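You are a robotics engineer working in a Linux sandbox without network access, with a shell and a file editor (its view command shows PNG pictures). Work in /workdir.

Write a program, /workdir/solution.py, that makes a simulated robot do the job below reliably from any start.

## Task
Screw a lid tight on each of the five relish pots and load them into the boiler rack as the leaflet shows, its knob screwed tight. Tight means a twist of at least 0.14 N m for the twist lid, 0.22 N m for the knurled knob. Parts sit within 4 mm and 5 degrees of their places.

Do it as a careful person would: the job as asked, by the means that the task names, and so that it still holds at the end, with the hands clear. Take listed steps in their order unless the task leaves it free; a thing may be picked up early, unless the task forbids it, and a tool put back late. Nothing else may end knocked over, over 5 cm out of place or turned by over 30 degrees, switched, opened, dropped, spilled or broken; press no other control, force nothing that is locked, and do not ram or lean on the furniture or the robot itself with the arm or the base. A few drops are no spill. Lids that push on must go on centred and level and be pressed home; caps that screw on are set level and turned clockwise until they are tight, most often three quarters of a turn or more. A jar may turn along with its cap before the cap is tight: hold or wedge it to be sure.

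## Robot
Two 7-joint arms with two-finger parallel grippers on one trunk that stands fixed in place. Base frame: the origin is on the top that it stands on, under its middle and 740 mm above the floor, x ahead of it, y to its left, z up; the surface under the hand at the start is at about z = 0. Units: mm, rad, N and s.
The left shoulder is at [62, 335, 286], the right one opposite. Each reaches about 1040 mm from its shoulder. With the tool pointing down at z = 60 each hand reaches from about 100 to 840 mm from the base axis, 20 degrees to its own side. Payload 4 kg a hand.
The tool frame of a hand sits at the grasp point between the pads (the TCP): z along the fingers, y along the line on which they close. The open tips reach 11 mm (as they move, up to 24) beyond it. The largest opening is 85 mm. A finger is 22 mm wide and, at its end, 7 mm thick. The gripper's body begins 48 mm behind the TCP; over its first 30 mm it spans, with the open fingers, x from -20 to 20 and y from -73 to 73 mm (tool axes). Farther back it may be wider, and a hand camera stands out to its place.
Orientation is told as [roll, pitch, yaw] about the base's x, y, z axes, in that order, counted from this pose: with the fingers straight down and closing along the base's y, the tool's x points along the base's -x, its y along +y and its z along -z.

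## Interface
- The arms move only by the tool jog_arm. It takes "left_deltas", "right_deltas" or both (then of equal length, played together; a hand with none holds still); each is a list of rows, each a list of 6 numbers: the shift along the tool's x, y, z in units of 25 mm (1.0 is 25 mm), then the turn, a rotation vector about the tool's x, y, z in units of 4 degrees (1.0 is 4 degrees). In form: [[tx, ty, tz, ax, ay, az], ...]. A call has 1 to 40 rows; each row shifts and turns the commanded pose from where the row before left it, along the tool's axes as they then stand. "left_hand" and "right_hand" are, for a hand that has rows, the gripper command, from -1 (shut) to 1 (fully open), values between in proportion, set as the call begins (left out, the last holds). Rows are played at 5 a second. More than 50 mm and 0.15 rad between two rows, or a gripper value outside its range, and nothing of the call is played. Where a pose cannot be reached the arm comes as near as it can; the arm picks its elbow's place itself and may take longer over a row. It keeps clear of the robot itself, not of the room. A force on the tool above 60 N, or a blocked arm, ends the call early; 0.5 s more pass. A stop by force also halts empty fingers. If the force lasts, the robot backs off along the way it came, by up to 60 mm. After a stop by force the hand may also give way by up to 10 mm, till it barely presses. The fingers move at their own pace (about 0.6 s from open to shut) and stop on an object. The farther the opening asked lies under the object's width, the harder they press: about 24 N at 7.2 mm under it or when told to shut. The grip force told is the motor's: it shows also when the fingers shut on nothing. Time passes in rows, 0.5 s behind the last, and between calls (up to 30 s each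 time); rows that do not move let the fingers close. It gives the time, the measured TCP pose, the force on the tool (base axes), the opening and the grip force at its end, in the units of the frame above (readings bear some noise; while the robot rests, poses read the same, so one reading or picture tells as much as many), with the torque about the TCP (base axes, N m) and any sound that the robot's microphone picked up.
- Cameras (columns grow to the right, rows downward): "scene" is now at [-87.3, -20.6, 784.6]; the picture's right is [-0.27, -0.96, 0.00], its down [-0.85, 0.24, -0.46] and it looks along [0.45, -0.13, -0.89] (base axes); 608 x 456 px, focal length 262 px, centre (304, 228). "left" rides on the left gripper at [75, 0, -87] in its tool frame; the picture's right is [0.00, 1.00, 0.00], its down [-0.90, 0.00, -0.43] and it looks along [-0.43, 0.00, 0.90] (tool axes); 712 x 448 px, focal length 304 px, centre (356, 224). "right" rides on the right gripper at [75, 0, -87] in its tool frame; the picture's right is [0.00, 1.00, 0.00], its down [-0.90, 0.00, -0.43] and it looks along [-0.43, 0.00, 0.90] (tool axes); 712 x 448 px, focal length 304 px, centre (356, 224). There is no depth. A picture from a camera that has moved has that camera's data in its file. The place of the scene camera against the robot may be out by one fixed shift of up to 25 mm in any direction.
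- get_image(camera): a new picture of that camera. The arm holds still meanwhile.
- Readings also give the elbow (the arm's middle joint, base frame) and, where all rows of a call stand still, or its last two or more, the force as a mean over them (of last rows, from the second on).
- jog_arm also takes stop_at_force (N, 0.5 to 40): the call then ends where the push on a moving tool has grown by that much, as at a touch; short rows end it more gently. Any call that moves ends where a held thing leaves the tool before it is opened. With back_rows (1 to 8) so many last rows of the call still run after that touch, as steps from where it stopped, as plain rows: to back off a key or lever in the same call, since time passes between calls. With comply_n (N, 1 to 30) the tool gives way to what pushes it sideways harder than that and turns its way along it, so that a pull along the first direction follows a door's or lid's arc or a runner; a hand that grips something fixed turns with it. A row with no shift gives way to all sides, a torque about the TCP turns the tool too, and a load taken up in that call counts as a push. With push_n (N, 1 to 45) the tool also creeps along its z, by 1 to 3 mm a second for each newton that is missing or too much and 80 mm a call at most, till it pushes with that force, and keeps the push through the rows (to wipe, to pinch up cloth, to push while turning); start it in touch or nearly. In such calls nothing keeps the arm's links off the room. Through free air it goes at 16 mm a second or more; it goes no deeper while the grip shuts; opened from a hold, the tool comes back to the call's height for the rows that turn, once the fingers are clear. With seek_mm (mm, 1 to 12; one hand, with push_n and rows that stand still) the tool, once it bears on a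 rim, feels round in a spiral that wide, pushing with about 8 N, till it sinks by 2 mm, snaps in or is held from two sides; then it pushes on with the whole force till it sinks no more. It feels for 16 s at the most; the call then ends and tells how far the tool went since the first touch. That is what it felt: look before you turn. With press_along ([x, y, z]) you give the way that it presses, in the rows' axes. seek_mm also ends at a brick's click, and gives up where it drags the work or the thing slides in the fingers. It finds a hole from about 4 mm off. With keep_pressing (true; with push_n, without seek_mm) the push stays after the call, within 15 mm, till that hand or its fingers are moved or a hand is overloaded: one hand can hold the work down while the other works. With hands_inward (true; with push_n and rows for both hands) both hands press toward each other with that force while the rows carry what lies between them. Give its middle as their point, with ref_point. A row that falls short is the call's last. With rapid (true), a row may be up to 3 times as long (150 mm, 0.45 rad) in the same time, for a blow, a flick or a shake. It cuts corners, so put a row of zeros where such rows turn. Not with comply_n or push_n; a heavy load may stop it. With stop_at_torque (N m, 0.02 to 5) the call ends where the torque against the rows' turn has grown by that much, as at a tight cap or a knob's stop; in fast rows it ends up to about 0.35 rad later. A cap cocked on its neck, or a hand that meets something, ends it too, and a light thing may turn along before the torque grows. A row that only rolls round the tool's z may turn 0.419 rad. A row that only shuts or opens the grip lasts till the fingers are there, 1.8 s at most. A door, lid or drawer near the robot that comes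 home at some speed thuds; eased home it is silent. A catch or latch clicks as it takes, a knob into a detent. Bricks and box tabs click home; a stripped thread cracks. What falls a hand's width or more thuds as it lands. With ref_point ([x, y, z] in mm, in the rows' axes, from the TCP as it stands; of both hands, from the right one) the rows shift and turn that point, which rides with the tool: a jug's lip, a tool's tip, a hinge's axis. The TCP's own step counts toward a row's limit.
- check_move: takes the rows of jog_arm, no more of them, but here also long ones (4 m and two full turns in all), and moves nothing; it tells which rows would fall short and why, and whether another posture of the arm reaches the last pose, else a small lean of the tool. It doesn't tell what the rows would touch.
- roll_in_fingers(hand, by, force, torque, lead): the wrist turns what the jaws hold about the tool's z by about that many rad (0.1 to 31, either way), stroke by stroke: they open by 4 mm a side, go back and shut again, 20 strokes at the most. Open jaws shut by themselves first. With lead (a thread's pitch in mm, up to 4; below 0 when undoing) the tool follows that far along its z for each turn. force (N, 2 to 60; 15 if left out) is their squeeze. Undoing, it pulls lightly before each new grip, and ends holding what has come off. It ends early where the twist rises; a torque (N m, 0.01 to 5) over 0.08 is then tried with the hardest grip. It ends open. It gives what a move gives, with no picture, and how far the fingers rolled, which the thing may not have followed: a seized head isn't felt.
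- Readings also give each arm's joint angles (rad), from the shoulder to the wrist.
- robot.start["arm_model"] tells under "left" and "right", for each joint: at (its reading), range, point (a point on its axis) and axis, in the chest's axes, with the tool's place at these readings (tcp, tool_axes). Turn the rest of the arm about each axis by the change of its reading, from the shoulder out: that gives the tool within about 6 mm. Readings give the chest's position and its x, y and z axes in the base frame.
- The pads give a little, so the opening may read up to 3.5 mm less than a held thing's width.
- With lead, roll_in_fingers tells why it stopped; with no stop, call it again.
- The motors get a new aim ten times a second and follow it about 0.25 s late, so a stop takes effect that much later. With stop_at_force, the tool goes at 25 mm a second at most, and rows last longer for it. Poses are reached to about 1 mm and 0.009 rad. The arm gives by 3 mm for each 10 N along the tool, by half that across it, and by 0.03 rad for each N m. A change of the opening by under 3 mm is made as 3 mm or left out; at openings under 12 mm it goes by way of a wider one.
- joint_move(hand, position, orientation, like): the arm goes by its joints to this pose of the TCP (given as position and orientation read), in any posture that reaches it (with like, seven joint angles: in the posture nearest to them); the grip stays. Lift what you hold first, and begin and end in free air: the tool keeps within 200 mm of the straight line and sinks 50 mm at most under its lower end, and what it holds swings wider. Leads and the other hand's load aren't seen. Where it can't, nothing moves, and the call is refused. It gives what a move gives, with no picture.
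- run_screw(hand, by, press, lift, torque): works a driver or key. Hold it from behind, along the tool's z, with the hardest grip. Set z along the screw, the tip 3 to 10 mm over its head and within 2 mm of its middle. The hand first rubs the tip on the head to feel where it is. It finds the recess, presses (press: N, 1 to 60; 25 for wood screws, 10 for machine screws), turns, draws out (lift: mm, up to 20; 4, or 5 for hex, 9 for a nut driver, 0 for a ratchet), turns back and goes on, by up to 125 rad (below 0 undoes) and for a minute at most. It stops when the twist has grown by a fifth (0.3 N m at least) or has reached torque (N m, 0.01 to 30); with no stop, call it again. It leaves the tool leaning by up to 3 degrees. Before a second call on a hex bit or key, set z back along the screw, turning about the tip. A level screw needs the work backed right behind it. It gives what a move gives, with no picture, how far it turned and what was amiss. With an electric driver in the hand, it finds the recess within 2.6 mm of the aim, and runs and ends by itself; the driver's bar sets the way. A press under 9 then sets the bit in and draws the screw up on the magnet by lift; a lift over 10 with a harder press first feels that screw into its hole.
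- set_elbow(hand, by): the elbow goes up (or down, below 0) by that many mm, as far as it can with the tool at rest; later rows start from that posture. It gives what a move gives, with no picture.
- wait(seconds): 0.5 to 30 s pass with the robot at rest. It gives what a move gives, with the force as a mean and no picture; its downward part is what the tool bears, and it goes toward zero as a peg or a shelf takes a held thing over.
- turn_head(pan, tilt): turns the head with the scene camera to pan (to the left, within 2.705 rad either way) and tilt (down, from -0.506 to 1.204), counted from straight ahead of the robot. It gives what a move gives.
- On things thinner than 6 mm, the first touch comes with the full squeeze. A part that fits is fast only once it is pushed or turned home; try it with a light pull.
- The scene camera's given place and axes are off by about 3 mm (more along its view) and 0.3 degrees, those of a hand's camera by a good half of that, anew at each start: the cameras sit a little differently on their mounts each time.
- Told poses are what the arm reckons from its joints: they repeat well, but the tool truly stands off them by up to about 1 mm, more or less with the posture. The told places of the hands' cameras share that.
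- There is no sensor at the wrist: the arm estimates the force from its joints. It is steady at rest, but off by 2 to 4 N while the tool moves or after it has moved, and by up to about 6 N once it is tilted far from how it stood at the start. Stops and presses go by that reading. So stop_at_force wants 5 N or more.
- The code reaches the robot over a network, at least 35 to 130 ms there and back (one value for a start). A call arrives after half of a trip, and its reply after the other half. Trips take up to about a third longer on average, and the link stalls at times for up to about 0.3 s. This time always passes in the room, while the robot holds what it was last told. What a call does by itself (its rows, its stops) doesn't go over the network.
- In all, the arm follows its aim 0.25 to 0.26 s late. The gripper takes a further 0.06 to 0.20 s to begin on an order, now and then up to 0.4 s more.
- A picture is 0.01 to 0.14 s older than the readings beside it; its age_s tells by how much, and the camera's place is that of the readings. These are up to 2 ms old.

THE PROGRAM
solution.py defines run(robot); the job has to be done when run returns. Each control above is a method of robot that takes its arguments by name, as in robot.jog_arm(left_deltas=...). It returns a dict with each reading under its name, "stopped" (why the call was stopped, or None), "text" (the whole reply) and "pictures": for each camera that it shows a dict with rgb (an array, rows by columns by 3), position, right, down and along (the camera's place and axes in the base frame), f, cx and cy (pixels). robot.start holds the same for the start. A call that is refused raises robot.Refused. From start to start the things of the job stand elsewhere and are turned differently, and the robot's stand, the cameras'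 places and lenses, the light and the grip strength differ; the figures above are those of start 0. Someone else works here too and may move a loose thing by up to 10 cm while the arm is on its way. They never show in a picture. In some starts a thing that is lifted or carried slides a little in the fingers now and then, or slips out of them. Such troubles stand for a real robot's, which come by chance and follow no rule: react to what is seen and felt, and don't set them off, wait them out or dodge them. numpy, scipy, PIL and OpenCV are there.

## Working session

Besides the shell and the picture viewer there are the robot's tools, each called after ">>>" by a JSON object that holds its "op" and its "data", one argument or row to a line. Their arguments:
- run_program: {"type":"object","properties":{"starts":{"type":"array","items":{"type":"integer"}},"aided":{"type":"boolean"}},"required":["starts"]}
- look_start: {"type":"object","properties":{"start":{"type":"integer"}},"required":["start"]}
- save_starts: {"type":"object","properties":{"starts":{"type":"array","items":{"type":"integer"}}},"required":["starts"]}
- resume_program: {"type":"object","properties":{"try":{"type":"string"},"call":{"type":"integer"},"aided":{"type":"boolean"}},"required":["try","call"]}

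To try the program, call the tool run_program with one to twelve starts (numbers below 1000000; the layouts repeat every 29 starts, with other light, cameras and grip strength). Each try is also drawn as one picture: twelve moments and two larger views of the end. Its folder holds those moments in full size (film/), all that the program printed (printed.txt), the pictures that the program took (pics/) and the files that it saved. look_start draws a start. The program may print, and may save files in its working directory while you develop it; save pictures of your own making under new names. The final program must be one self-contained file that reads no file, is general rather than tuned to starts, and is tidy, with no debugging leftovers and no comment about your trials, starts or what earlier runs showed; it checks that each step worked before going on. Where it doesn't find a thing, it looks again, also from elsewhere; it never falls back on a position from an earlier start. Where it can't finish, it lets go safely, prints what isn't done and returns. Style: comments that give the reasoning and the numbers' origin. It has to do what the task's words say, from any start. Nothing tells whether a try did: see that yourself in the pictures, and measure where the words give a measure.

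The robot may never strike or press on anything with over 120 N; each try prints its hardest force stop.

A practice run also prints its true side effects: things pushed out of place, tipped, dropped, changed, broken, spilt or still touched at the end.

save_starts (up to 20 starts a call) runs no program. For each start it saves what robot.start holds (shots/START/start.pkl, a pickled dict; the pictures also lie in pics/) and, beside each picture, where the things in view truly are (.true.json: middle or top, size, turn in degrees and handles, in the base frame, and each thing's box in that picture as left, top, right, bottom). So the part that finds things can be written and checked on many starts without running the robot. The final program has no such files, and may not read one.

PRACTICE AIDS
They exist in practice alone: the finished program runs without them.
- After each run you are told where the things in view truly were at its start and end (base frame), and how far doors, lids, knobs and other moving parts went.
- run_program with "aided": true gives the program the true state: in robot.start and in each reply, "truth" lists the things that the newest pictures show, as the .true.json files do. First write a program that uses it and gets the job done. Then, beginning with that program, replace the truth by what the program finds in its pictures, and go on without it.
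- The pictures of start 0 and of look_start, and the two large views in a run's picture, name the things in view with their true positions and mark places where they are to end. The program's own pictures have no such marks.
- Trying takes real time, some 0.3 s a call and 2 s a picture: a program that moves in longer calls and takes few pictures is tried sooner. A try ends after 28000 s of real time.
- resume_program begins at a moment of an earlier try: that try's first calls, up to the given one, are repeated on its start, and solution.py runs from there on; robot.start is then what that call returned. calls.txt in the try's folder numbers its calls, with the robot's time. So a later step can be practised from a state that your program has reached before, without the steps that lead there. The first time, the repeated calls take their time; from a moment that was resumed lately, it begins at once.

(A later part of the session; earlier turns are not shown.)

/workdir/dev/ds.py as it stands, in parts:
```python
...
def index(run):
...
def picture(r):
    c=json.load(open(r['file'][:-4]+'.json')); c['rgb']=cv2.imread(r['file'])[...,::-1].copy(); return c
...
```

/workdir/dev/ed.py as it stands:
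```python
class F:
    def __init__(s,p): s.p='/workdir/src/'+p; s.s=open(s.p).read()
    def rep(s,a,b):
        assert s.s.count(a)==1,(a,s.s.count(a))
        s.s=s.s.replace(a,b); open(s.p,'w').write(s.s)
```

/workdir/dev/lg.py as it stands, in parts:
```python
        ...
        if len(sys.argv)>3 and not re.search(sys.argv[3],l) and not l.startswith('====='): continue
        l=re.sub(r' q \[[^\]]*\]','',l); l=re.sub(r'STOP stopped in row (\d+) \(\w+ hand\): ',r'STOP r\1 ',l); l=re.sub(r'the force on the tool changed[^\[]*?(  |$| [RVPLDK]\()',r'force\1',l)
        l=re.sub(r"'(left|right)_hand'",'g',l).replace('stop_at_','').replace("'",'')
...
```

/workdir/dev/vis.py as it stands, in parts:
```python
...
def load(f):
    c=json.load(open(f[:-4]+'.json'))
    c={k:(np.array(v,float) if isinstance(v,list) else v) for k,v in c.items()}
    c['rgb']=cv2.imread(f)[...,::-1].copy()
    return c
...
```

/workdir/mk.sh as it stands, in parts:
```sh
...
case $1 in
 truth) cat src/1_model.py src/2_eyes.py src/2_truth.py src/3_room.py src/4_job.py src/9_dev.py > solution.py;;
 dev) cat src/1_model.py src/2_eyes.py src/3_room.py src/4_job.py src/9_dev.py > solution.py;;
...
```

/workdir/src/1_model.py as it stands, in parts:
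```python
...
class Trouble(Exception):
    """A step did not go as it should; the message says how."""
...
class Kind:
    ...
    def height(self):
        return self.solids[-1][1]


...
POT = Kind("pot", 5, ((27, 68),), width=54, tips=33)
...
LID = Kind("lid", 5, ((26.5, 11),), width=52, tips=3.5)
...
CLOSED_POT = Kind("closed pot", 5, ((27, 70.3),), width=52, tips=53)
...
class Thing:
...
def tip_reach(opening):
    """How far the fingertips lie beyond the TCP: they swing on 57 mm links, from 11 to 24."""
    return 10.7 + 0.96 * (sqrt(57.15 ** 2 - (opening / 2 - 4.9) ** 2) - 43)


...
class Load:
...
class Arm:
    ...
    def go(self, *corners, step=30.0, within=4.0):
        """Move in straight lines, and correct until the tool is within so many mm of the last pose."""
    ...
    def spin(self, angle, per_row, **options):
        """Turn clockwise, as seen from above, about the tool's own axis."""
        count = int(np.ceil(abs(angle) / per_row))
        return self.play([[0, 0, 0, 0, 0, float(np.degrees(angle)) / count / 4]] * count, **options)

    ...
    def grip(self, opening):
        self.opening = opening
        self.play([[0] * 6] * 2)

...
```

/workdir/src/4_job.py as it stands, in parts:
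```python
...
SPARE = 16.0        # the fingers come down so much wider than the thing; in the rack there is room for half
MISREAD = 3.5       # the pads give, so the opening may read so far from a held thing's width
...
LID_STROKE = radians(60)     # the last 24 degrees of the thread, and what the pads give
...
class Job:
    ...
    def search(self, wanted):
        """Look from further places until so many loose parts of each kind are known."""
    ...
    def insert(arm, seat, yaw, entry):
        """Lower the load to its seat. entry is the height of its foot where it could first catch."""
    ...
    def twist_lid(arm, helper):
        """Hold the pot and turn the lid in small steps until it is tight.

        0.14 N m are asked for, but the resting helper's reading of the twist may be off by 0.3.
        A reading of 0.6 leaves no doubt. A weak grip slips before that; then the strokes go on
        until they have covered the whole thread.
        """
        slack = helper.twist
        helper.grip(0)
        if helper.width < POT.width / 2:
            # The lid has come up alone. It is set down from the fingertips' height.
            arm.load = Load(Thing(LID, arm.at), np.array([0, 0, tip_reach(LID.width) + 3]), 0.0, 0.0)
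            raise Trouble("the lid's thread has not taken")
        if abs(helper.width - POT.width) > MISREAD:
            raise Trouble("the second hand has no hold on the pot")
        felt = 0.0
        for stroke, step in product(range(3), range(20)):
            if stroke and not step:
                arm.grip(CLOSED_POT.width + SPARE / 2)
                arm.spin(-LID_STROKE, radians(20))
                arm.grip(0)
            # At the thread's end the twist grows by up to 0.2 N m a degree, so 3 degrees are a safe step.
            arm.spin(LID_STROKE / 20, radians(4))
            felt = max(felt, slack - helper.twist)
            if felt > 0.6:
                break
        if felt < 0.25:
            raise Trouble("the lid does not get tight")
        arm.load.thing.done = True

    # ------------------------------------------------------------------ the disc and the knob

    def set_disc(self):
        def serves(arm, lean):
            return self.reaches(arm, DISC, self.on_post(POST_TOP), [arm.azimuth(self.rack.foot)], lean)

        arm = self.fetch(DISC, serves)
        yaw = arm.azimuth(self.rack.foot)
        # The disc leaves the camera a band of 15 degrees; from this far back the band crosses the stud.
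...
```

```bash
cd /workdir; python - <<'E'
import sys; sys.path.insert(0,'dev')
from ed import F
j=F('4_job.py')
a=j.s.index('        """Hold the pot and turn the lid in small steps until it is tight.'); b=j.s.index('    # ------------------------------------------------------------------ the disc and the knob')
j.rep(j.s[a:b],'''        """Hold the pot and turn the lid in small steps until it is tight.

        0.14 N m are asked for, but the mean of the two arms' readings may be off by 0.3, so only
        0.6 leave no doubt. A weak grip slips before that, at 0.35 N m or more. That shows in the
        opening, which grows by most of a mm as the pads climb over one of the lid's ridges.
        """
        start, slack = arm.pose, arm.twist - helper.twist
        helper.grip(0)
        if helper.width < POT.width / 2:
            # The lid has come up alone. It is set down from the fingertips' height.
            arm.load = Load(Thing(LID, arm.at), np.array([0, 0, tip_reach(LID.width) + 3]), 0.0, 0.0)
            raise Trouble("the lid's thread has not taken")
        if abs(helper.width - POT.width) > MISREAD:
            raise Trouble("the second hand has no hold on the pot")
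        felt = 0.0
        for _ in range(3):
            narrowest = arm.width
            for _ in range(20):
                # At the thread's end the twist grows by up to 0.2 N m a degree, so 3 degrees are a safe step.
                if arm.spin(LID_STROKE / 20, radians(4)) or arm.width < narrowest - 1.5:
                    break
                felt, narrowest = max(felt, (arm.twist - helper.twist - slack) / 2), min(narrowest, arm.width)
                if felt > (0.3 if arm.width > narrowest + 0.5 else 0.6):
                    arm.load.thing.done = True
                    return
            arm.grip(CLOSED_POT.width + SPARE / 2)
            arm.go(start)
            arm.grip(0)
        raise Trouble("the lid does not get tight")

''')
E
grep -n "left the tool\|has slipped" runs/0{21,22,23,24,26,28}_*/log.txt | grep -v ">>>" | sed -e 's/runs\///; s/log.txt://; s/q \[[^]]*\]//; s/F \[[^]]*\]//; s/STOP stopped in//; s/the held thing left the tool.*//' | cut -c1-200
```

```text
021_start20/498:520 911.7 r  _knob/fetch/search/travel/take_way dz70 a-10  [480.2, -254.0, 346.0]  Tz -0.24 w 36.4 40.6   row 9 (right hand): 
021_start20/514:544 953.5 r  _knob/fetch/search/travel/take_way dz70 a-10  [473.6, -254.9, 330.1]  Tz 0.0 w 33.8 41.1   row 8 (right hand): 
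021_start27/225:232 449.6 l  tighten_lid/lift_out/go dz-98 a0  [221.5, -10.0, 215.4]  Tz -0.1 other [0.4, -0.2, 0.0] 0.21 w 1.1 2.8   row 6 (left hand): 
024_start11/260:308 536.1 l  pot/seat_pot/bring/travel/take_way dz-122 a102  [253.8, 163.9, 175.4]  Tz 0.03 w 0.0 15.9   row 5 (left hand): 
024_start27/426:366 711.7 l  lift_out/go dz-98 a-0  [314.6, -52.8, 215.2]  Tz 0.13 w 0.0 33.6   row 6 (left hand): 
026_start121/527:464 808.0 l  set_lid/bring/travel/take_way dz-166 a-115  [255.3, -26.2, 194.4]  Tz 0.02 w 0.0 27.5   row 19 (left hand): 
026_start130/121:102 205.4 l  seat_pot/bring/travel/take_way dz-122 a58  [600.1, -17.1, 175.3]  Tz -0.03 w 0.0 21.2   row 5 (left hand): 
026_start131/48:48 101.2 r  set_divider/bring/travel/take_way dz-118 a-59  [375.3, -282.5, 191.5]  Tz 0.17 w 0.0 16.1   row 8 (right hand): 
028_start136/648:569 937.4 l  isc/fetch/put_down/travel/take_way dz-241 a-4  [890.6, 21.2, 129.0]  Tz -0.03 w 0.0 17.8   row 4 (left hand): 
028_start138/491:421 760.3 r  set_lid/bring/travel/take_way dz-166 a-43  [319.6, 80.9, 184.8]  Tz -0.19 w 0.0 21.1   row 12 (right hand): 
028_start140/388:336 531.4 l  tighten_lid/twist_lid/spin dz0 a3  [456.7, 208.2, 237.6]  Tz 0.05 other [-3.9, -2.1, -1.6] -0.43 w 0.0 23.9   row 1 (left hand): 
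028_start141/46:46 95.0 r  der/fetch/put_down/travel/take_way dz-135 a-99  [700.0, -69.8, 195.5]  Tz -0.02 w 0.0 21.8   row 11 (right hand): 
028_start141/608:528 877.7 r  lift_out/go dz-98 a0  [513.8, -71.3, 190.5]  Tz -0.06 w 0.0 21.5   row 4 (right hand): 
028_start141/707:608 1003.6 l  nob/fetch/put_down/travel/take_way dz-30 a6  [665.7, 73.4, 176.8]  Tz -0.04 w 0.0 22.1   row 8 (left hand): 
028_start142/341:295 565.3 r  lift_out/go dz-40 a-0  [245.3, 179.3, 117.4]  Tz -0.14 w 0.0 17.2   row 6 (right hand): 
```

```bash
cd /workdir; cat > dev/drops.py <<'E'
import re,glob,json,sys,numpy as np
for r in sorted(glob.glob('runs/'+(sys.argv[1] if len(sys.argv)>1 else '0[23]*'))):
    try: L=open(r+'/log.txt').read().split('\n'); P=[json.loads(l) for l in open(r+'/pics.jsonl')]
    except Exception: continue
    for l in L:
        if 'left the tool' in l and not l.startswith('>>>'):
            n=int(l.split()[0]); pos=np.array(eval(re.search(r'(\[[^]]*\]) F',l)[1]))
            before=[p for p in P if p['n']<n and p['truth']]; after=[p for p in P if p['n']>n and p['truth']][:8]
            odd={}
            for p in after:
                for t in p['truth']:
                    if t['name']!='leaflet' and (t['tilt']>3 or (np.hypot(*(np.array(t['centre'][:2])-pos[:2]))<120 and not any(u['name']==t['name'] and np.linalg.norm(np.array(u['centre'])-t['centre'])<3 for b in before[-4:] for u in b['truth']))): odd.setdefault(t['name'],(t['centre'],t['tilt']))
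            print(r[5:],n,l.split()[3][-30:],pos.round().tolist(),odd)
E
python dev/drops.py | cut -c1-260
```

```text
021_start20 520 b/fetch/search/travel/take_way [480.0, -254.0, 346.0] {'relish pot': ([378.0, -309.0, 332.0], 3), 'twist lid': ([379.0, -309.0, 363.0], 3)}
021_start20 544 b/fetch/search/travel/take_way [474.0, -255.0, 330.0] {'relish pot': ([370.0, -293.0, 337.0], 1), 'twist lid': ([370.0, -293.0, 368.0], 1), 'boiler rack': ([464.0, -257.0, 280.0], 1), 'ring divider': ([460.0, -253.0, 259.0], 1), 'clamp disc': (
021_start27 232 tighten_lid/lift_out/go [222.0, -10.0, 215.0] {'relish pot': ([218.0, -10.0, 175.0], 1), 'twist lid': ([218.0, -10.0, 206.0], 1)}
024_start11 308 seat_pot/bring/travel/take_way [254.0, 164.0, 175.0] {'relish pot': ([250.0, 166.0, 34.0], 0)}
024_start27 366 lift_out/go [315.0, -53.0, 215.0] {'relish pot': ([312.0, -66.0, 53.0], 26), 'twist lid': ([308.0, -79.0, 81.0], 26)}
026_start121 464 set_lid/bring/travel/take_way [255.0, -26.0, 194.0] {'twist lid': ([234.0, -23.0, 78.0], 128)}
026_start130 102 seat_pot/bring/travel/take_way [600.0, -17.0, 175.0] {'relish pot': ([635.0, 2.0, 34.0], 0)}
026_start131 48 _divider/bring/travel/take_way [375.0, -282.0, 192.0] {'ring divider': ([381.0, -320.0, 26.0], 0)}
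028_start136 569 fetch/put_down/travel/take_way [891.0, 21.0, 129.0] {'clamp disc': ([924.0, 7.0, 9.0], 0)}
028_start138 421 set_lid/bring/travel/take_way [320.0, 81.0, 185.0] {'twist lid': ([178.0, 191.0, 6.0], 180)}
028_start140 336 tighten_lid/twist_lid/spin [457.0, 208.0, 238.0] {'relish pot': ([433.0, 165.0, 34.0], 0), 'twist lid': ([433.0, 165.0, 65.0], 0)}
028_start141 46 fetch/put_down/travel/take_way [700.0, -70.0, 196.0] {'ring divider': ([743.0, -75.0, 31.0], 4)}
028_start141 528 lift_out/go [514.0, -71.0, 190.0] {'relish pot': ([517.0, -73.0, 171.0], 0), 'twist lid': ([517.0, -73.0, 202.0], 0)}
028_start141 608 fetch/put_down/travel/take_way [666.0, 73.0, 177.0] {'knurled knob': ([781.0, 138.0, 17.0], 180)}
028_start142 295 lift_out/go [245.0, 179.0, 117.0] {'relish pot': ([248.0, 179.0, 169.0], 1), 'twist lid': ([247.0, 179.0, 200.0], 1)}
```

```bash
cd /workdir; cat > /tmp/t.py <<'E'
import sys; sys.path.insert(0,'dev')
from ds import *
def crops(run,name,cond,nmax):
    out=[]
    for r in index(run):
        if r['cam']=='scene': continue
        for t in r['truth'] or []:
            if t['name']==name and cond(t):
                p=picture(r); s=(np.array(t['centre'])-p['position'])@np.array([p['right'],p['down'],p['along']]).T
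                u=(np.array([p['cx'],p['cy']])+p['f']*s[:2]/s[2]).astype(int); h=int(p['f']*50/s[2])
                if s[2]<330 and h<u[0]<712-h and h<u[1]<448-h: out.append(cv2.resize(p['rgb'][u[1]-h:u[1]+h,u[0]-h:u[0]+h,::-1],(170,170),interpolation=cv2.INTER_CUBIC))
    out=out[::max(1,len(out)//nmax)][:nmax]
    return np.hstack(out+[np.zeros((170,170,3),np.uint8)]*(nmax-len(out)))
cv2.imwrite('v/a.png',np.vstack([crops('028_start138','twist lid',lambda t:t['tilt']>170 and t['centre'][2]<8,8),crops('028_start138','twist lid',lambda t:t['tilt']<2 and t['centre'][2]<8,8),
 crops('028_start141','knurled knob',lambda t:t['tilt']>170 and t['centre'][2]<20,8),crops('028_start141','knurled knob',lambda t:t['tilt']<2 and t['centre'][2]<20,8),crops('026_start121','twist lid',lambda t:t['tilt']>100,8)]))
E
python /tmp/t.py
```

```text
(no output)
```

View /workdir/v/a.png

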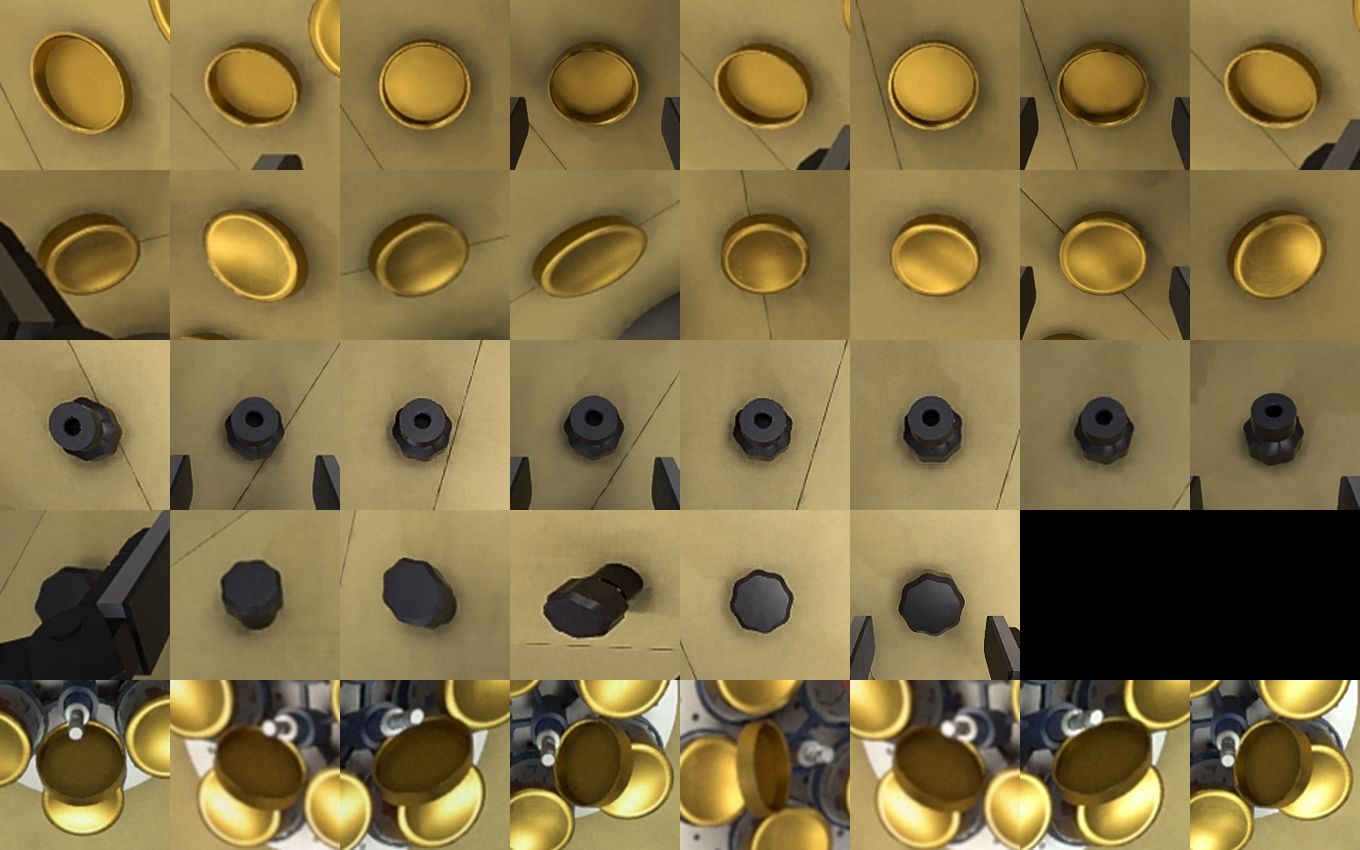

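```bash
cd /workdir; cat dev/ev.py | head -60; python - <<'E'
import sys; sys.path.insert(0,'dev')
from ds import *
for run,n0 in(('026_start121',464),('028_start138',421),('028_start141',608)):
    print(run,[(r['n'],r['cam'][0],np.round(r['position']).astype(int).tolist()) for r in index(run) if r['n']>n0][:26])
E
```

```text
"""common for evaluation: replays logged pictures through Eyes"""
import sys,types,re,time,warnings; sys.path.insert(0,'/workdir/dev')
from ds import *; import vis
S=types.ModuleType('S'); sys.modules['S']=S
exec(''.join(open('/workdir/src/'+f).read() for f in ['1_model.py','2_eyes.py','3_room.py']),S.__dict__)
from S import *
from scipy.spatial.transform import Rotation
NAMES={'boiler rack':RACK,'ring divider':DIVIDER,'relish pot':POT,'twist lid':LID,'clamp disc':DISC,'knurled knob':KNOB}
BYNAME={k.name:k for k in (*KINDS,CLOSED_POT)}
def true_things(truth):
    out=[]
    for t in truth:
        if t['name'] in NAMES:
            k=NAMES[t['name']]; foot=np.array([*t['centre'][:2],t['foot_top_z'][0]],float); a=radians(t['yaw'])
            if k is DIVIDER: a-=pi/2; foot-=6.3*heading(a)
            out.append(Thing(k,foot,a)); out[-1].tilt=t['tilt']
    return out
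def axes_of(r): return Rotation.from_euler('xyz',r['read']['orientation']).as_matrix()@np.diag([-1.,1,-1])
class Replay:
    def __init__(s,run):
        s.R=index(run); s.readings={}
        for h,sd in(('left',1),('right',-1)):
            az=-sd*radians(10); s.readings.update({h+'_position':[60+380*cos(az),330*sd+380*sin(az),400],h+'_orientation':[0,0,wrap(az+pi)],h+'_grip_width':85,h+'_joint angles':[0]*7})
        s.arms=[Arm(s,'left'),Arm(s,'right')]; s.room=Room(s.arms); s.eyes=Eyes(s,s.room)
    def call(s,name,**k):
        if name=='get_image': c=picture(s.r); s.rgb=c['rgb']; return dict(pictures={k['camera']:c})
    def pic(s,r):
        s.r=r
        if r['cam']=='scene': p=s.eyes.from_head(0)
        else:
            for k,v in r['read'].items(): s.readings[r['cam']+'_'+k]=v
            s.arm=arm=s.arms[r['cam']=='right']; arm.aim_at,arm.aim_axes=arm.at,arm.axes
            for a in s.arms: a.load=None
            if r['load']: l=r['load']; arm.load=Load(Thing(BYNAME[l['kind']],np.zeros(3)),np.array(l['offset']),l['lean'],l['angle'])
            p=s.eyes.from_hand(arm)
        p.rgb=s.rgb; return p
    def survey(s):
        P=[s.pic(r) for r in s.R[:7]]; s.eyes.map_room(P[:3],P[3:]); return P
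    def calib(s):
        for arm in s.arms:
            rs=[r for r in s.R if r['cam']==arm.name and 'true_up' in r['who']][-2:]
            for r in s.R:
                if r['cam']==arm.name and r['who'].endswith(('begin','begin/look')): s.pic(r)
            if len(rs)==2:
                t=[t for t in true_things(rs[0]['truth']) if t.kind is RACK][0]; s.eyes.calibrate(arm,[s.pic(r) for r in rs],t)
    def all_truth(s,n=12):
        th={}
        for r in s.R[:n]:
            for t in true_things(r['truth']): th[t.kind.name,tuple(t.foot.round())]=t
        return list(th.values())
    def true_leaflet(s):
        leaf=[t for r in s.R[:7] for t in r['truth'] if t['name']=='leaflet' and np.hypot(*t['centre'][:2])<750 and t['centre'][0]>300][0]
        a=radians(leaf['yaw'])+pi/2; return Leaflet(np.array([*leaf['centre'][:2],0])-96*heading(a),a)
026_start121 [(467, 'l', [331, -27, 280]), (470, 'l', [298, -86, 286]), (472, 's', [-102, -39, 780]), (474, 's', [-102, 39, 780]), (476, 's', [-90, 0, 780]), (479, 'l', [441, 13, 416]), (484, 'r', [438, -12, 418]), (489, 'l', [489, 578, 416]), (494, 'r', [488, -578, 417]), (499, 'l', [548, 245, 416]), (504, 'r', [546, -244, 418]), (509, 'l', [189, -147, 416]), (514, 'r', [188, 149, 417]), (519, 'l', [545, -74, 439]), (524, 'r', [543, 76, 440]), (529, 'l', [607, 647, 440]), (534, 'r', [606, -645, 441]), (539, 'l', [682, 221, 440]), (544, 'r', [681, -220, 440]), (549, 'l', [223, -277, 440]), (554, 'r', [221, 279, 440]), (559, 'l', [333, 103, 417]), (564, 'r', [331, -102, 416]), (569, 'l', [369, 509, 416]), (574, 'r', [367, -507, 417]), (579, 'l', [410, 270, 416])]
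028_start138 [(424, 'r', [332, 155, 271]), (427, 'r', [369, 251, 287]), (430, 'r', [211, 256, 241]), (432, 'r', [212, 256, 133]), (438, 'r', [375, 277, 292]), (450, 'r', [170, 261, 131]), (456, 'r', [370, 251, 287]), (459, 'r', [171, 261, 241]), (461, 'r', [172, 260, 132]), (467, 'r', [376, 278, 293]), (482, 'r', [170, 259, 131]), (488, 'r', [370, 252, 287]), (491, 'r', [170, 258, 240]), (493, 'r', [170, 259, 132]), (499, 'r', [376, 277, 292]), (511, 'r', [170, 260, 131]), (517, 'r', [372, 253, 286]), (520, 'r', [169, 260, 240]), (522, 'r', [166, 259, 132]), (528, 'r', [375, 280, 291]), (543, 'r', [170, 260, 132]), (549, 'r', [369, 253, 287]), (552, 'r', [169, 259, 240]), (554, 'r', [168, 260, 132]), (560, 'r', [375, 278, 292]), (572, 'r', [170, 259, 132])]
028_start141 [(612, 'l', [717, 54, 285]), (615, 'l', [803, 130, 266]), (617, 'l', [827, 129, 172]), (624, 'l', [759, 148, 268]), (627, 'l', [796, 140, 181]), (632, 'l', [807, 136, 267]), (635, 'l', [829, 131, 172]), (642, 'l', [761, 149, 268]), (645, 'l', [798, 141, 181]), (652, 'r', [725, 108, 263]), (655, 'r', [767, 130, 185]), (662, 'r', [697, 85, 251]), (665, 'r', [744, 117, 187]), (672, 'l', [715, 124, 261]), (674, 'l', [768, 141, 185]), (681, 'l', [806, 137, 266]), (684, 'l', [833, 135, 172]), (691, 'l', [823, 137, 285]), (696, 'r', [681, 75, 235]), (699, 'r', [723, 102, 184]), (704, 'r', [722, 103, 262]), (706, 'r', [770, 134, 186]), (713, 'r', [702, 88, 250]), (716, 'r', [749, 122, 186]), (723, 'l', [759, 150, 268]), (725, 'l', [802, 145, 182])]
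```

```bash
cd /workdir && cat mk.sh && wc -l src/* && cat src/1_model.py
```

```text
#!/bin/bash
# mk.sh truth|dev|final
cd /workdir
case $1 in
 truth) cat src/1_model.py src/2_eyes.py src/2_truth.py src/3_room.py src/4_job.py src/9_dev.py > solution.py;;
 dev) cat src/1_model.py src/2_eyes.py src/3_room.py src/4_job.py src/9_dev.py > solution.py;;
 final) cat src/1_model.py src/2_eyes.py src/3_room.py src/4_job.py > solution.py;;
esac
python -c "import solution"
  396 src/1_model.py
  448 src/2_eyes.py
   50 src/2_truth.py
  144 src/3_room.py
  754 src/4_job.py
  107 src/9_dev.py
 1899 total
"""Load the boiler rack in the leaflet's order: divider, pots, lids, clamp disc, knob.

Lengths are in mm, angles in rad, and places in the base frame, with the table at z = 0.
The parts' sizes were measured in close pictures and with the fingers' opening.
"""
import heapq
from collections import Counter, defaultdict
from copy import copy
from dataclasses import dataclass, replace
from functools import lru_cache
from itertools import islice, product
from math import acos, asin, atan2, cos, pi, radians, sin, sqrt, tan

import cv2
import numpy as np
from scipy.optimize import least_squares
from scipy.spatial.transform import Rotation

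UP = np.array([0.0, 0.0, 1.0])


class Trouble(Exception):
    """A step did not go as it should; the message says how."""


def heading(angle):
    return np.array([cos(angle), sin(angle), 0.0])


def wrap(angle, period=2 * pi):
    return (angle + period / 2) % period - period / 2


def apart(a, b):
    """Distance between two places as seen from above."""
    return float(np.hypot(a[0] - b[0], a[1] - b[1]))


def circle(radius, z, count):
    angles = np.arange(count) * 2 * pi / count
    return np.column_stack([radius * np.cos(angles), radius * np.sin(angles), np.full(count, z)])


# ---------------------------------------------------------------------------- the parts

@dataclass(frozen=True)
class Kind:
    name: str
    count: int
    solids: tuple        # stacked cylinders (radius, top) that enclose it
    width: float = 0.0   # what the opening reads when it is held
    tips: float = 0.0    # height of the fingertips over its foot when it is held

    @property
    def radius(self):
        return self.solids[0][0]

    @property
    def height(self):
        return self.solids[-1][1]


RACK = Kind("rack", 1, ((94, 4), (7, 103)))
# Taken by the hub, with the tips clear of the rings and the palm clear of the rack's stud.
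DIVIDER = Kind("divider", 1, ((88, 29), (12.5, 52)), width=24, tips=33)
# Taken by the body, which ends 50 up, with the tips over the divider's rings.
POT = Kind("pot", 5, ((27, 68),), width=54, tips=33)
# The fingers thicken 5 mm over their tips; held so high, they pass over the neighbouring lids.
LID = Kind("lid", 5, ((26.5, 11),), width=52, tips=3.5)
DISC = Kind("disc", 1, ((69.5, 3), (13, 18)), width=26, tips=5)
KNOB = Kind("knob", 1, ((18, 33),), width=36, tips=15)
KINDS = (RACK, DISC, DIVIDER, POT, LID, KNOB)   # in the order in which they are told apart
# A pot with its lid on is taken by the lid, with the tips just over the glass's shoulder.
CLOSED_POT = Kind("closed pot", 5, ((27, 70.3),), width=52, tips=53)

FIFTH = 2 * pi / 5
RING_ORBIT = 56.0              # from the divider's hub to the middle of a ring
RING_TO_HOLES = radians(-18)   # the leaflet shows the rings so far from the rack's straight rows of holes
PLATE_TOP, RING_TOP, POST_TOP, STUD_TOP = 4.0, 33.0, 75.0, 103.0
LID_STARTS, LID_HOME = 66.3, 63.3   # a lid's foot where its thread begins, and half a turn later
KNOB_STARTS, KNOB_HOME = 100.7, 93.0   # the same for the knob, which takes six turns
KNOB_PITCH = 1.25                   # M8


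@dataclass(eq=False)
class Thing:
    kind: Kind
    foot: np.ndarray     # the middle of its underside
    angle: float = 0.0   # towards a ring (divider) or along a straight row of holes (rack)
    blur: float = 0.0    # how far off its place may be
    done: bool = False   # screwed tight or, for the divider, turned as the leaflet shows

    def ring(self, index):
        return self.foot + RING_ORBIT * heading(self.angle + index * FIFTH)


# ---------------------------------------------------------------------------- the arms

# From the robot's arm model: the shoulder, the three lengths from there to the TCP, and the
# distances from shoulder to wrist that the elbow's range leaves, less a margin.
SHOULDER = np.array([60.0, 330.0, 286.0])
UPPER_ARM, FOREARM, HAND = 421.0, 314.0, 310.0
NEAREST, FARTHEST = 255.0, 722.0
WIDE_OPEN = 85.0
PAD_HALF_WIDTH = 11.0
CAMERA_AHEAD = 75.0   # along the tool's x


def tip_reach(opening):
    """How far the fingertips lie beyond the TCP: they swing on 57 mm links, from 11 to 24."""
    return 10.7 + 0.96 * (sqrt(57.15 ** 2 - (opening / 2 - 4.9) ** 2) - 43)


@dataclass(frozen=True)
class Pose:
    """A tool pose whose fingers close level, so that a held thing stays upright.

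    yaw is the heading of the camera's side; with lean the fingers point that way.
    """
    at: np.ndarray
    yaw: float
    lean: float = 0.0

    @property
    def axes(self):
        x = heading(self.yaw) * cos(self.lean) + UP * sin(self.lean)
        z = heading(self.yaw) * sin(self.lean) - UP * cos(self.lean)
        return np.column_stack([x, heading(self.yaw - pi / 2), z])

    def moved(self, shift):
        return Pose(self.at + shift, self.yaw, self.lean)

    def raised(self, by):
        return self.moved(UP * by)

    def level(self, z):
        return self.raised(z - self.at[2])

    def back(self, by):
        return self.moved(-by * self.axes[:, 2])


def holding(kind, foot, yaw, lean):
    """The pose in which the pads' middle line, 10 mm behind the tips, crosses the thing's axis."""
    crossing = foot + UP * (kind.tips + PAD_HALF_WIDTH * abs(sin(lean)) + 10 * cos(lean))
    return Pose(crossing, yaw, lean).back(tip_reach(kind.width) - 10)


def line(start, end, step=40.0):
    """Poses along a straight move, within a row's limits of 50 mm and 0.15 rad."""
    shift, turn, tilt = end.at - start.at, wrap(end.yaw - start.yaw), end.lean - start.lean
    count = int(max(np.linalg.norm(shift) / step, np.hypot(turn, tilt) / 0.125)) + 1
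    return [Pose(start.at + shift * s, start.yaw + turn * s, start.lean + tilt * s)
            for s in np.arange(1, count + 1) / count]


@lru_cache
def hand_spheres(opening):
    """Spheres (x, y, z, radius) in tool axes that stand for the fingers, body, camera and wrist."""
    tip, face = tip_reach(opening), opening / 2
    half = [(x, face + 3.5, tip - back, 3.5) for x in (-8, 0, 8) for back in (3.5, 12, 22, 33)]
    half += [(x, face + 9, tip - back, 5) for x in (-3, 3) for back in (10, 20, 30, 40)]
    half += [(x, face + out, tip - back, 8) for x in (-8, 8) for out, back in ((12, 44), (26, 50))]
    half += [(x, y, z, 13) for x in (-8, 8) for y in (20, 40, 60) for z in (-60, -80)]
    half += [(x, y, -92, 20) for x in (50, 78) for y in (10, 30)]
    middle = [(0, 0, -60, 13), (0, 0, -105, 40)] + [(0, 0, z, 46) for z in (-150, -200, -250, -HAND)]
    return np.array(half + [(x, -y, z, r) for x, y, z, r in half] + middle, float)


@dataclass
class Load:
    thing: Thing
    offset: np.ndarray   # its foot in tool axes
    lean: float          # the tool's lean, with which it stands upright
    angle: float         # its angle less the tool's yaw


class Arm:
    def __init__(self, link, name):
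        self.link, self.name = link, name
        self.side = 1 if name == "left" else -1
        self.shoulder = SHOULDER * [1, self.side, 1]
        self.load = None
        self.opening = self.opening_sent = WIDE_OPEN   # a new opening goes out with the next rows
        self.aim_at, self.aim_axes = self.at, self.axes

    def reading(self, name):
        return np.array(self.link.readings[f"{self.name}_{name}"], float)

    @property
    def at(self):
        return self.reading("position")

    @property
    def axes(self):
        return Rotation.from_euler("xyz", self.reading("orientation")).as_matrix() @ np.diag([-1.0, 1, -1])

    @property
    def width(self):
        return float(self.reading("grip_width"))

    @property
    def twist(self):
        """The torque on the tool about the vertical. Its offset is steady only while the arm rests."""
        return float(self.reading("ft_torque")[2])

    @property
    def turned_over(self):
        """Whether the shoulder is in its mirrored posture, half a turn round in its first and third joint."""
        _, raised, rolled, *_ = self.reading("joint angles")
        return raised < 0 and abs(rolled) > 1.2

    @property
    def pose(self):
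        """The commanded pose. The last joint's reading tells which way round the wrist is wound."""
        x, y, z = self.aim_axes.T
        roughly = self.azimuth(self.aim_at) - 0.7 * self.side * self.reading("joint angles")[6]
        return Pose(self.aim_at, roughly + wrap(atan2(y[0], -y[1]) - roughly), atan2(x[2], -z[2]))

    def azimuth(self, place):
        """The heading from the shoulder. With that yaw the last joint is in the middle of its range."""
        return atan2(place[1] - self.shoulder[1], place[0] - self.shoulder[0])

    def yaws(self, place, yaw, period, limit=radians(130)):
        """The yaws that differ from this by whole periods and twist the wrist within a limit, least first."""
        least = wrap(yaw - self.azimuth(place), period)
        twists = sorted(least + period * np.arange(-2, 3), key=abs)
        return [self.azimuth(place) + twist for twist in twists if abs(twist) <= limit]

    def polar(self, pose):
        """A pose as seen from the shoulder: azimuth, distance, height, twist and lean."""
        azimuth = self.azimuth(pose.at)
        return np.array([azimuth, apart(pose.at, self.shoulder), pose.at[2], pose.yaw - azimuth, pose.lean])

    def cartesian(self, corner):
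        azimuth, distance, z, twist, lean = corner
        return Pose(self.shoulder + distance * heading(azimuth), azimuth + twist, lean).level(z)

    def sweep(self, corners, step):
        """Poses that run evenly between polar corners: they stay in reach and within the wrist's stops."""
        poses = [self.cartesian(corners[0])]
        for a, b in zip(corners, corners[1:]):
            pieces = int(max(abs(b[0] - a[0]) / 0.3, abs(b[3] - a[3]) / 1.2)) + 1
            for corner in np.linspace(a, b, pieces + 1)[1:]:
                poses += line(poses[-1], self.cartesian(corner), step)
        return poses

    def joints(self, pose):
        """Elbow and wrist with the elbow straight up, or None if the pose is out of reach."""
        along = pose.axes[:, 2]
        wrist = pose.at - HAND * along
        span = np.linalg.norm(wrist - self.shoulder)
        if not NEAREST < span < FARTHEST or apart(wrist, self.shoulder) < 120:
            return None
        out = (wrist - self.shoulder) / span
        up = (UP - out * out[2]) / sqrt(1 - out[2] ** 2)
        ahead = (span ** 2 + UPPER_ARM ** 2 - FOREARM ** 2) / (2 * span)
        elbow = self.shoulder + out * ahead + up * sqrt(UPPER_ARM ** 2 - ahead ** 2)
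        # The wrist bends by 2.04 rad at most.
        return (elbow, wrist) if (wrist - elbow) @ along > FOREARM * cos(1.98) else None

    def spheres(self, pose, opening, load=None):
        """Spheres for the hand with its load, and for the arm with the elbow first; None if out of reach."""
        joints = self.joints(pose)
        if joints is None:
            return None
        hand = hand_spheres(opening).copy()
        hand[:, :3] = pose.at + hand[:, :3] @ pose.axes.T
        if load:
            foot = pose.at + pose.axes @ load.offset
            radius, top = load.thing.kind.solids[0]
            rim = [circle(r - 3, z, int(r / 3)) for r in np.arange(radius, 10, -20) for z in (3, top)]
            rim = foot + np.vstack(rim)
            hand = np.vstack([hand, np.column_stack([rim, np.full(len(rim), 3)])])
        elbow, wrist = joints
        links = np.vstack([np.linspace(elbow, (self.shoulder + elbow) / 2, 5), np.linspace(elbow, wrist, 7)])
        return hand, np.column_stack([links, np.full(len(links), 46)])

    def pose_for(self, foot, yaw):
        """The pose that puts the load's foot there."""
        pose = Pose(foot, yaw, self.load.lean)
        return pose.moved(-pose.axes @ self.load.offset)

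    def load_foot(self):
        return self.at + self.axes @ self.load.offset

    def carried(self):
        """The load as it now stands."""
        return replace(self.load.thing, foot=self.load_foot(), angle=self.pose.yaw + self.load.angle)

    def rows(self, poses):
        at, axes, rows = self.aim_at, self.aim_axes, []
        for pose in poses:
            turn = Rotation.from_matrix(axes.T @ pose.axes).as_rotvec(degrees=True)
            rows.append([*(axes.T @ (pose.at - at) / 25), *(turn / 4)])
            at, axes = pose.at, pose.axes
        return np.array(rows).tolist()

    def play(self, rows, **options):
        """Play rows and keep track of the commanded pose. Returns why it stopped, or None."""
        if self.opening != self.opening_sent:
            options[f"{self.name}_hand"] = 2 * self.opening / WIDE_OPEN - 1
        stopped = self.link.call("jog_arm", **{f"{self.name}_deltas": rows}, **options)["stopped"]
        self.opening_sent = self.opening
        for row in np.array(rows):
            self.aim_at = self.aim_at + self.aim_axes @ row[:3] * 25
            self.aim_axes = self.aim_axes @ Rotation.from_rotvec(row[3:] * 4, degrees=True).as_matrix()
        # The tool scatters by half a mm round its aim, so a reading corrects the reckoned aim
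        # only in part. After a stop or a larger miss the reading is all there is to go by.
        miss = Rotation.from_matrix(self.aim_axes.T @ self.axes).as_rotvec()
        lost = stopped or np.linalg.norm(self.at - self.aim_at) > 2 or np.linalg.norm(miss) > 0.02
        trust = 1.0 if lost else 0.3
        self.aim_at = self.aim_at + trust * (self.at - self.aim_at)
        self.aim_axes = self.aim_axes @ Rotation.from_rotvec(trust * miss).as_matrix()
        return stopped

    def follow(self, poses):
        """Move through free air. Two rows of rest at the end let the next picture be still."""
        poses = poses + poses[-1:] * 2
        for first in range(0, len(poses), 40):
            stopped = self.play(self.rows(poses[first:first + 40]))
            if stopped:
                raise Trouble(f"the {self.name} arm {stopped}")

    def go(self, *corners, step=30.0, within=4.0):
        """Move in straight lines, and correct until the tool is within so many mm of the last pose."""
        goal = corners[-1]
        for _ in range(4):
            self.follow([pose for a, b in zip((self.pose, *corners), corners) for pose in line(a, b, step)])
            if np.linalg.norm(self.at - goal.at) < within:
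                return
            corners = [goal]
        if np.linalg.norm(self.at - goal.at) > 4:
            raise Trouble(f"the {self.name} hand did not get to its aim")

    def feel(self, pose, step=2.0):
        """Move until something is touched; 7 N is over the 4 N that the estimate may be off."""
        step = max(step, np.linalg.norm(pose.at - self.aim_at) / 38)
        return bool(self.play(self.rows(line(self.pose, pose, step)), stop_at_force=7))

    def spin(self, angle, per_row, **options):
        """Turn clockwise, as seen from above, about the tool's own axis."""
        count = int(np.ceil(abs(angle) / per_row))
        return self.play([[0, 0, 0, 0, 0, float(np.degrees(angle)) / count / 4]] * count, **options)

    def press(self, force, **options):
        """Push straight down on the spot."""
        return self.play([[0] * 6] * 5, push_n=force, press_along=(-self.aim_axes[2]).tolist(), **options)

    def ease(self):
        """Take a push of 6 N off: the arm has given by 1.8 mm under it."""
        self.play([[0, 0, -1.8 / 25, 0, 0, 0]])

    def grip(self, opening):
        self.opening = opening
        self.play([[0] * 6] * 2)

    def can_follow(self, poses):
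        """Ask the robot, which also knows its own body and its present posture."""
        rows = self.rows(poses[:-1][::len(poses) // 39 + 1] + poses[-1:])
        return "every row is in reach" in self.link.call("check_move", **{f"{self.name}_deltas": rows})["text"]

    def lift_elbow(self, stray):
        """Jogging lets the elbow stray sideways, towards the wall or the mast: from so far, bring it back up."""
        joints = self.joints(self.pose)
        if joints and np.linalg.norm(self.reading("elbow") - joints[0]) > stray:
            self.link.call("set_elbow", hand=self.name, by=300)
            self.aim_at, self.aim_axes = self.at, self.axes

    def unwind(self, pose):
        """Go by the joints to an upright pose, with the elbow up and the wrist untwisted."""
        elbow, wrist = self.joints(pose)
        upper, fore = (elbow - self.shoulder) / UPPER_ARM, (wrist - elbow) / FOREARM
        raised, bent = atan2(upper @ heading(pose.yaw), upper[2]), acos(upper @ fore)
        self.link.call("joint_move", hand=self.name, position=pose.at.tolist(),
                       orientation=[0, 0, wrap(pose.yaw + pi)],
                       like=[-self.side * pose.yaw, raised, 0, bent, 0, pi - raised - bent, 0])
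        self.aim_at, self.aim_axes = self.at, self.axes


class Link:
    """The robot and its newest readings."""

    def __init__(self, robot):
        self.robot, self.readings = robot, robot.start

    def call(self, control, **arguments):
        try:
            reply = getattr(self.robot, control)(**arguments)
        except self.robot.Refused as refusal:
            raise Trouble(f"{control} was refused: {refusal}") from refusal
        if "left_position" in reply:
            self.readings = reply
        return reply
```

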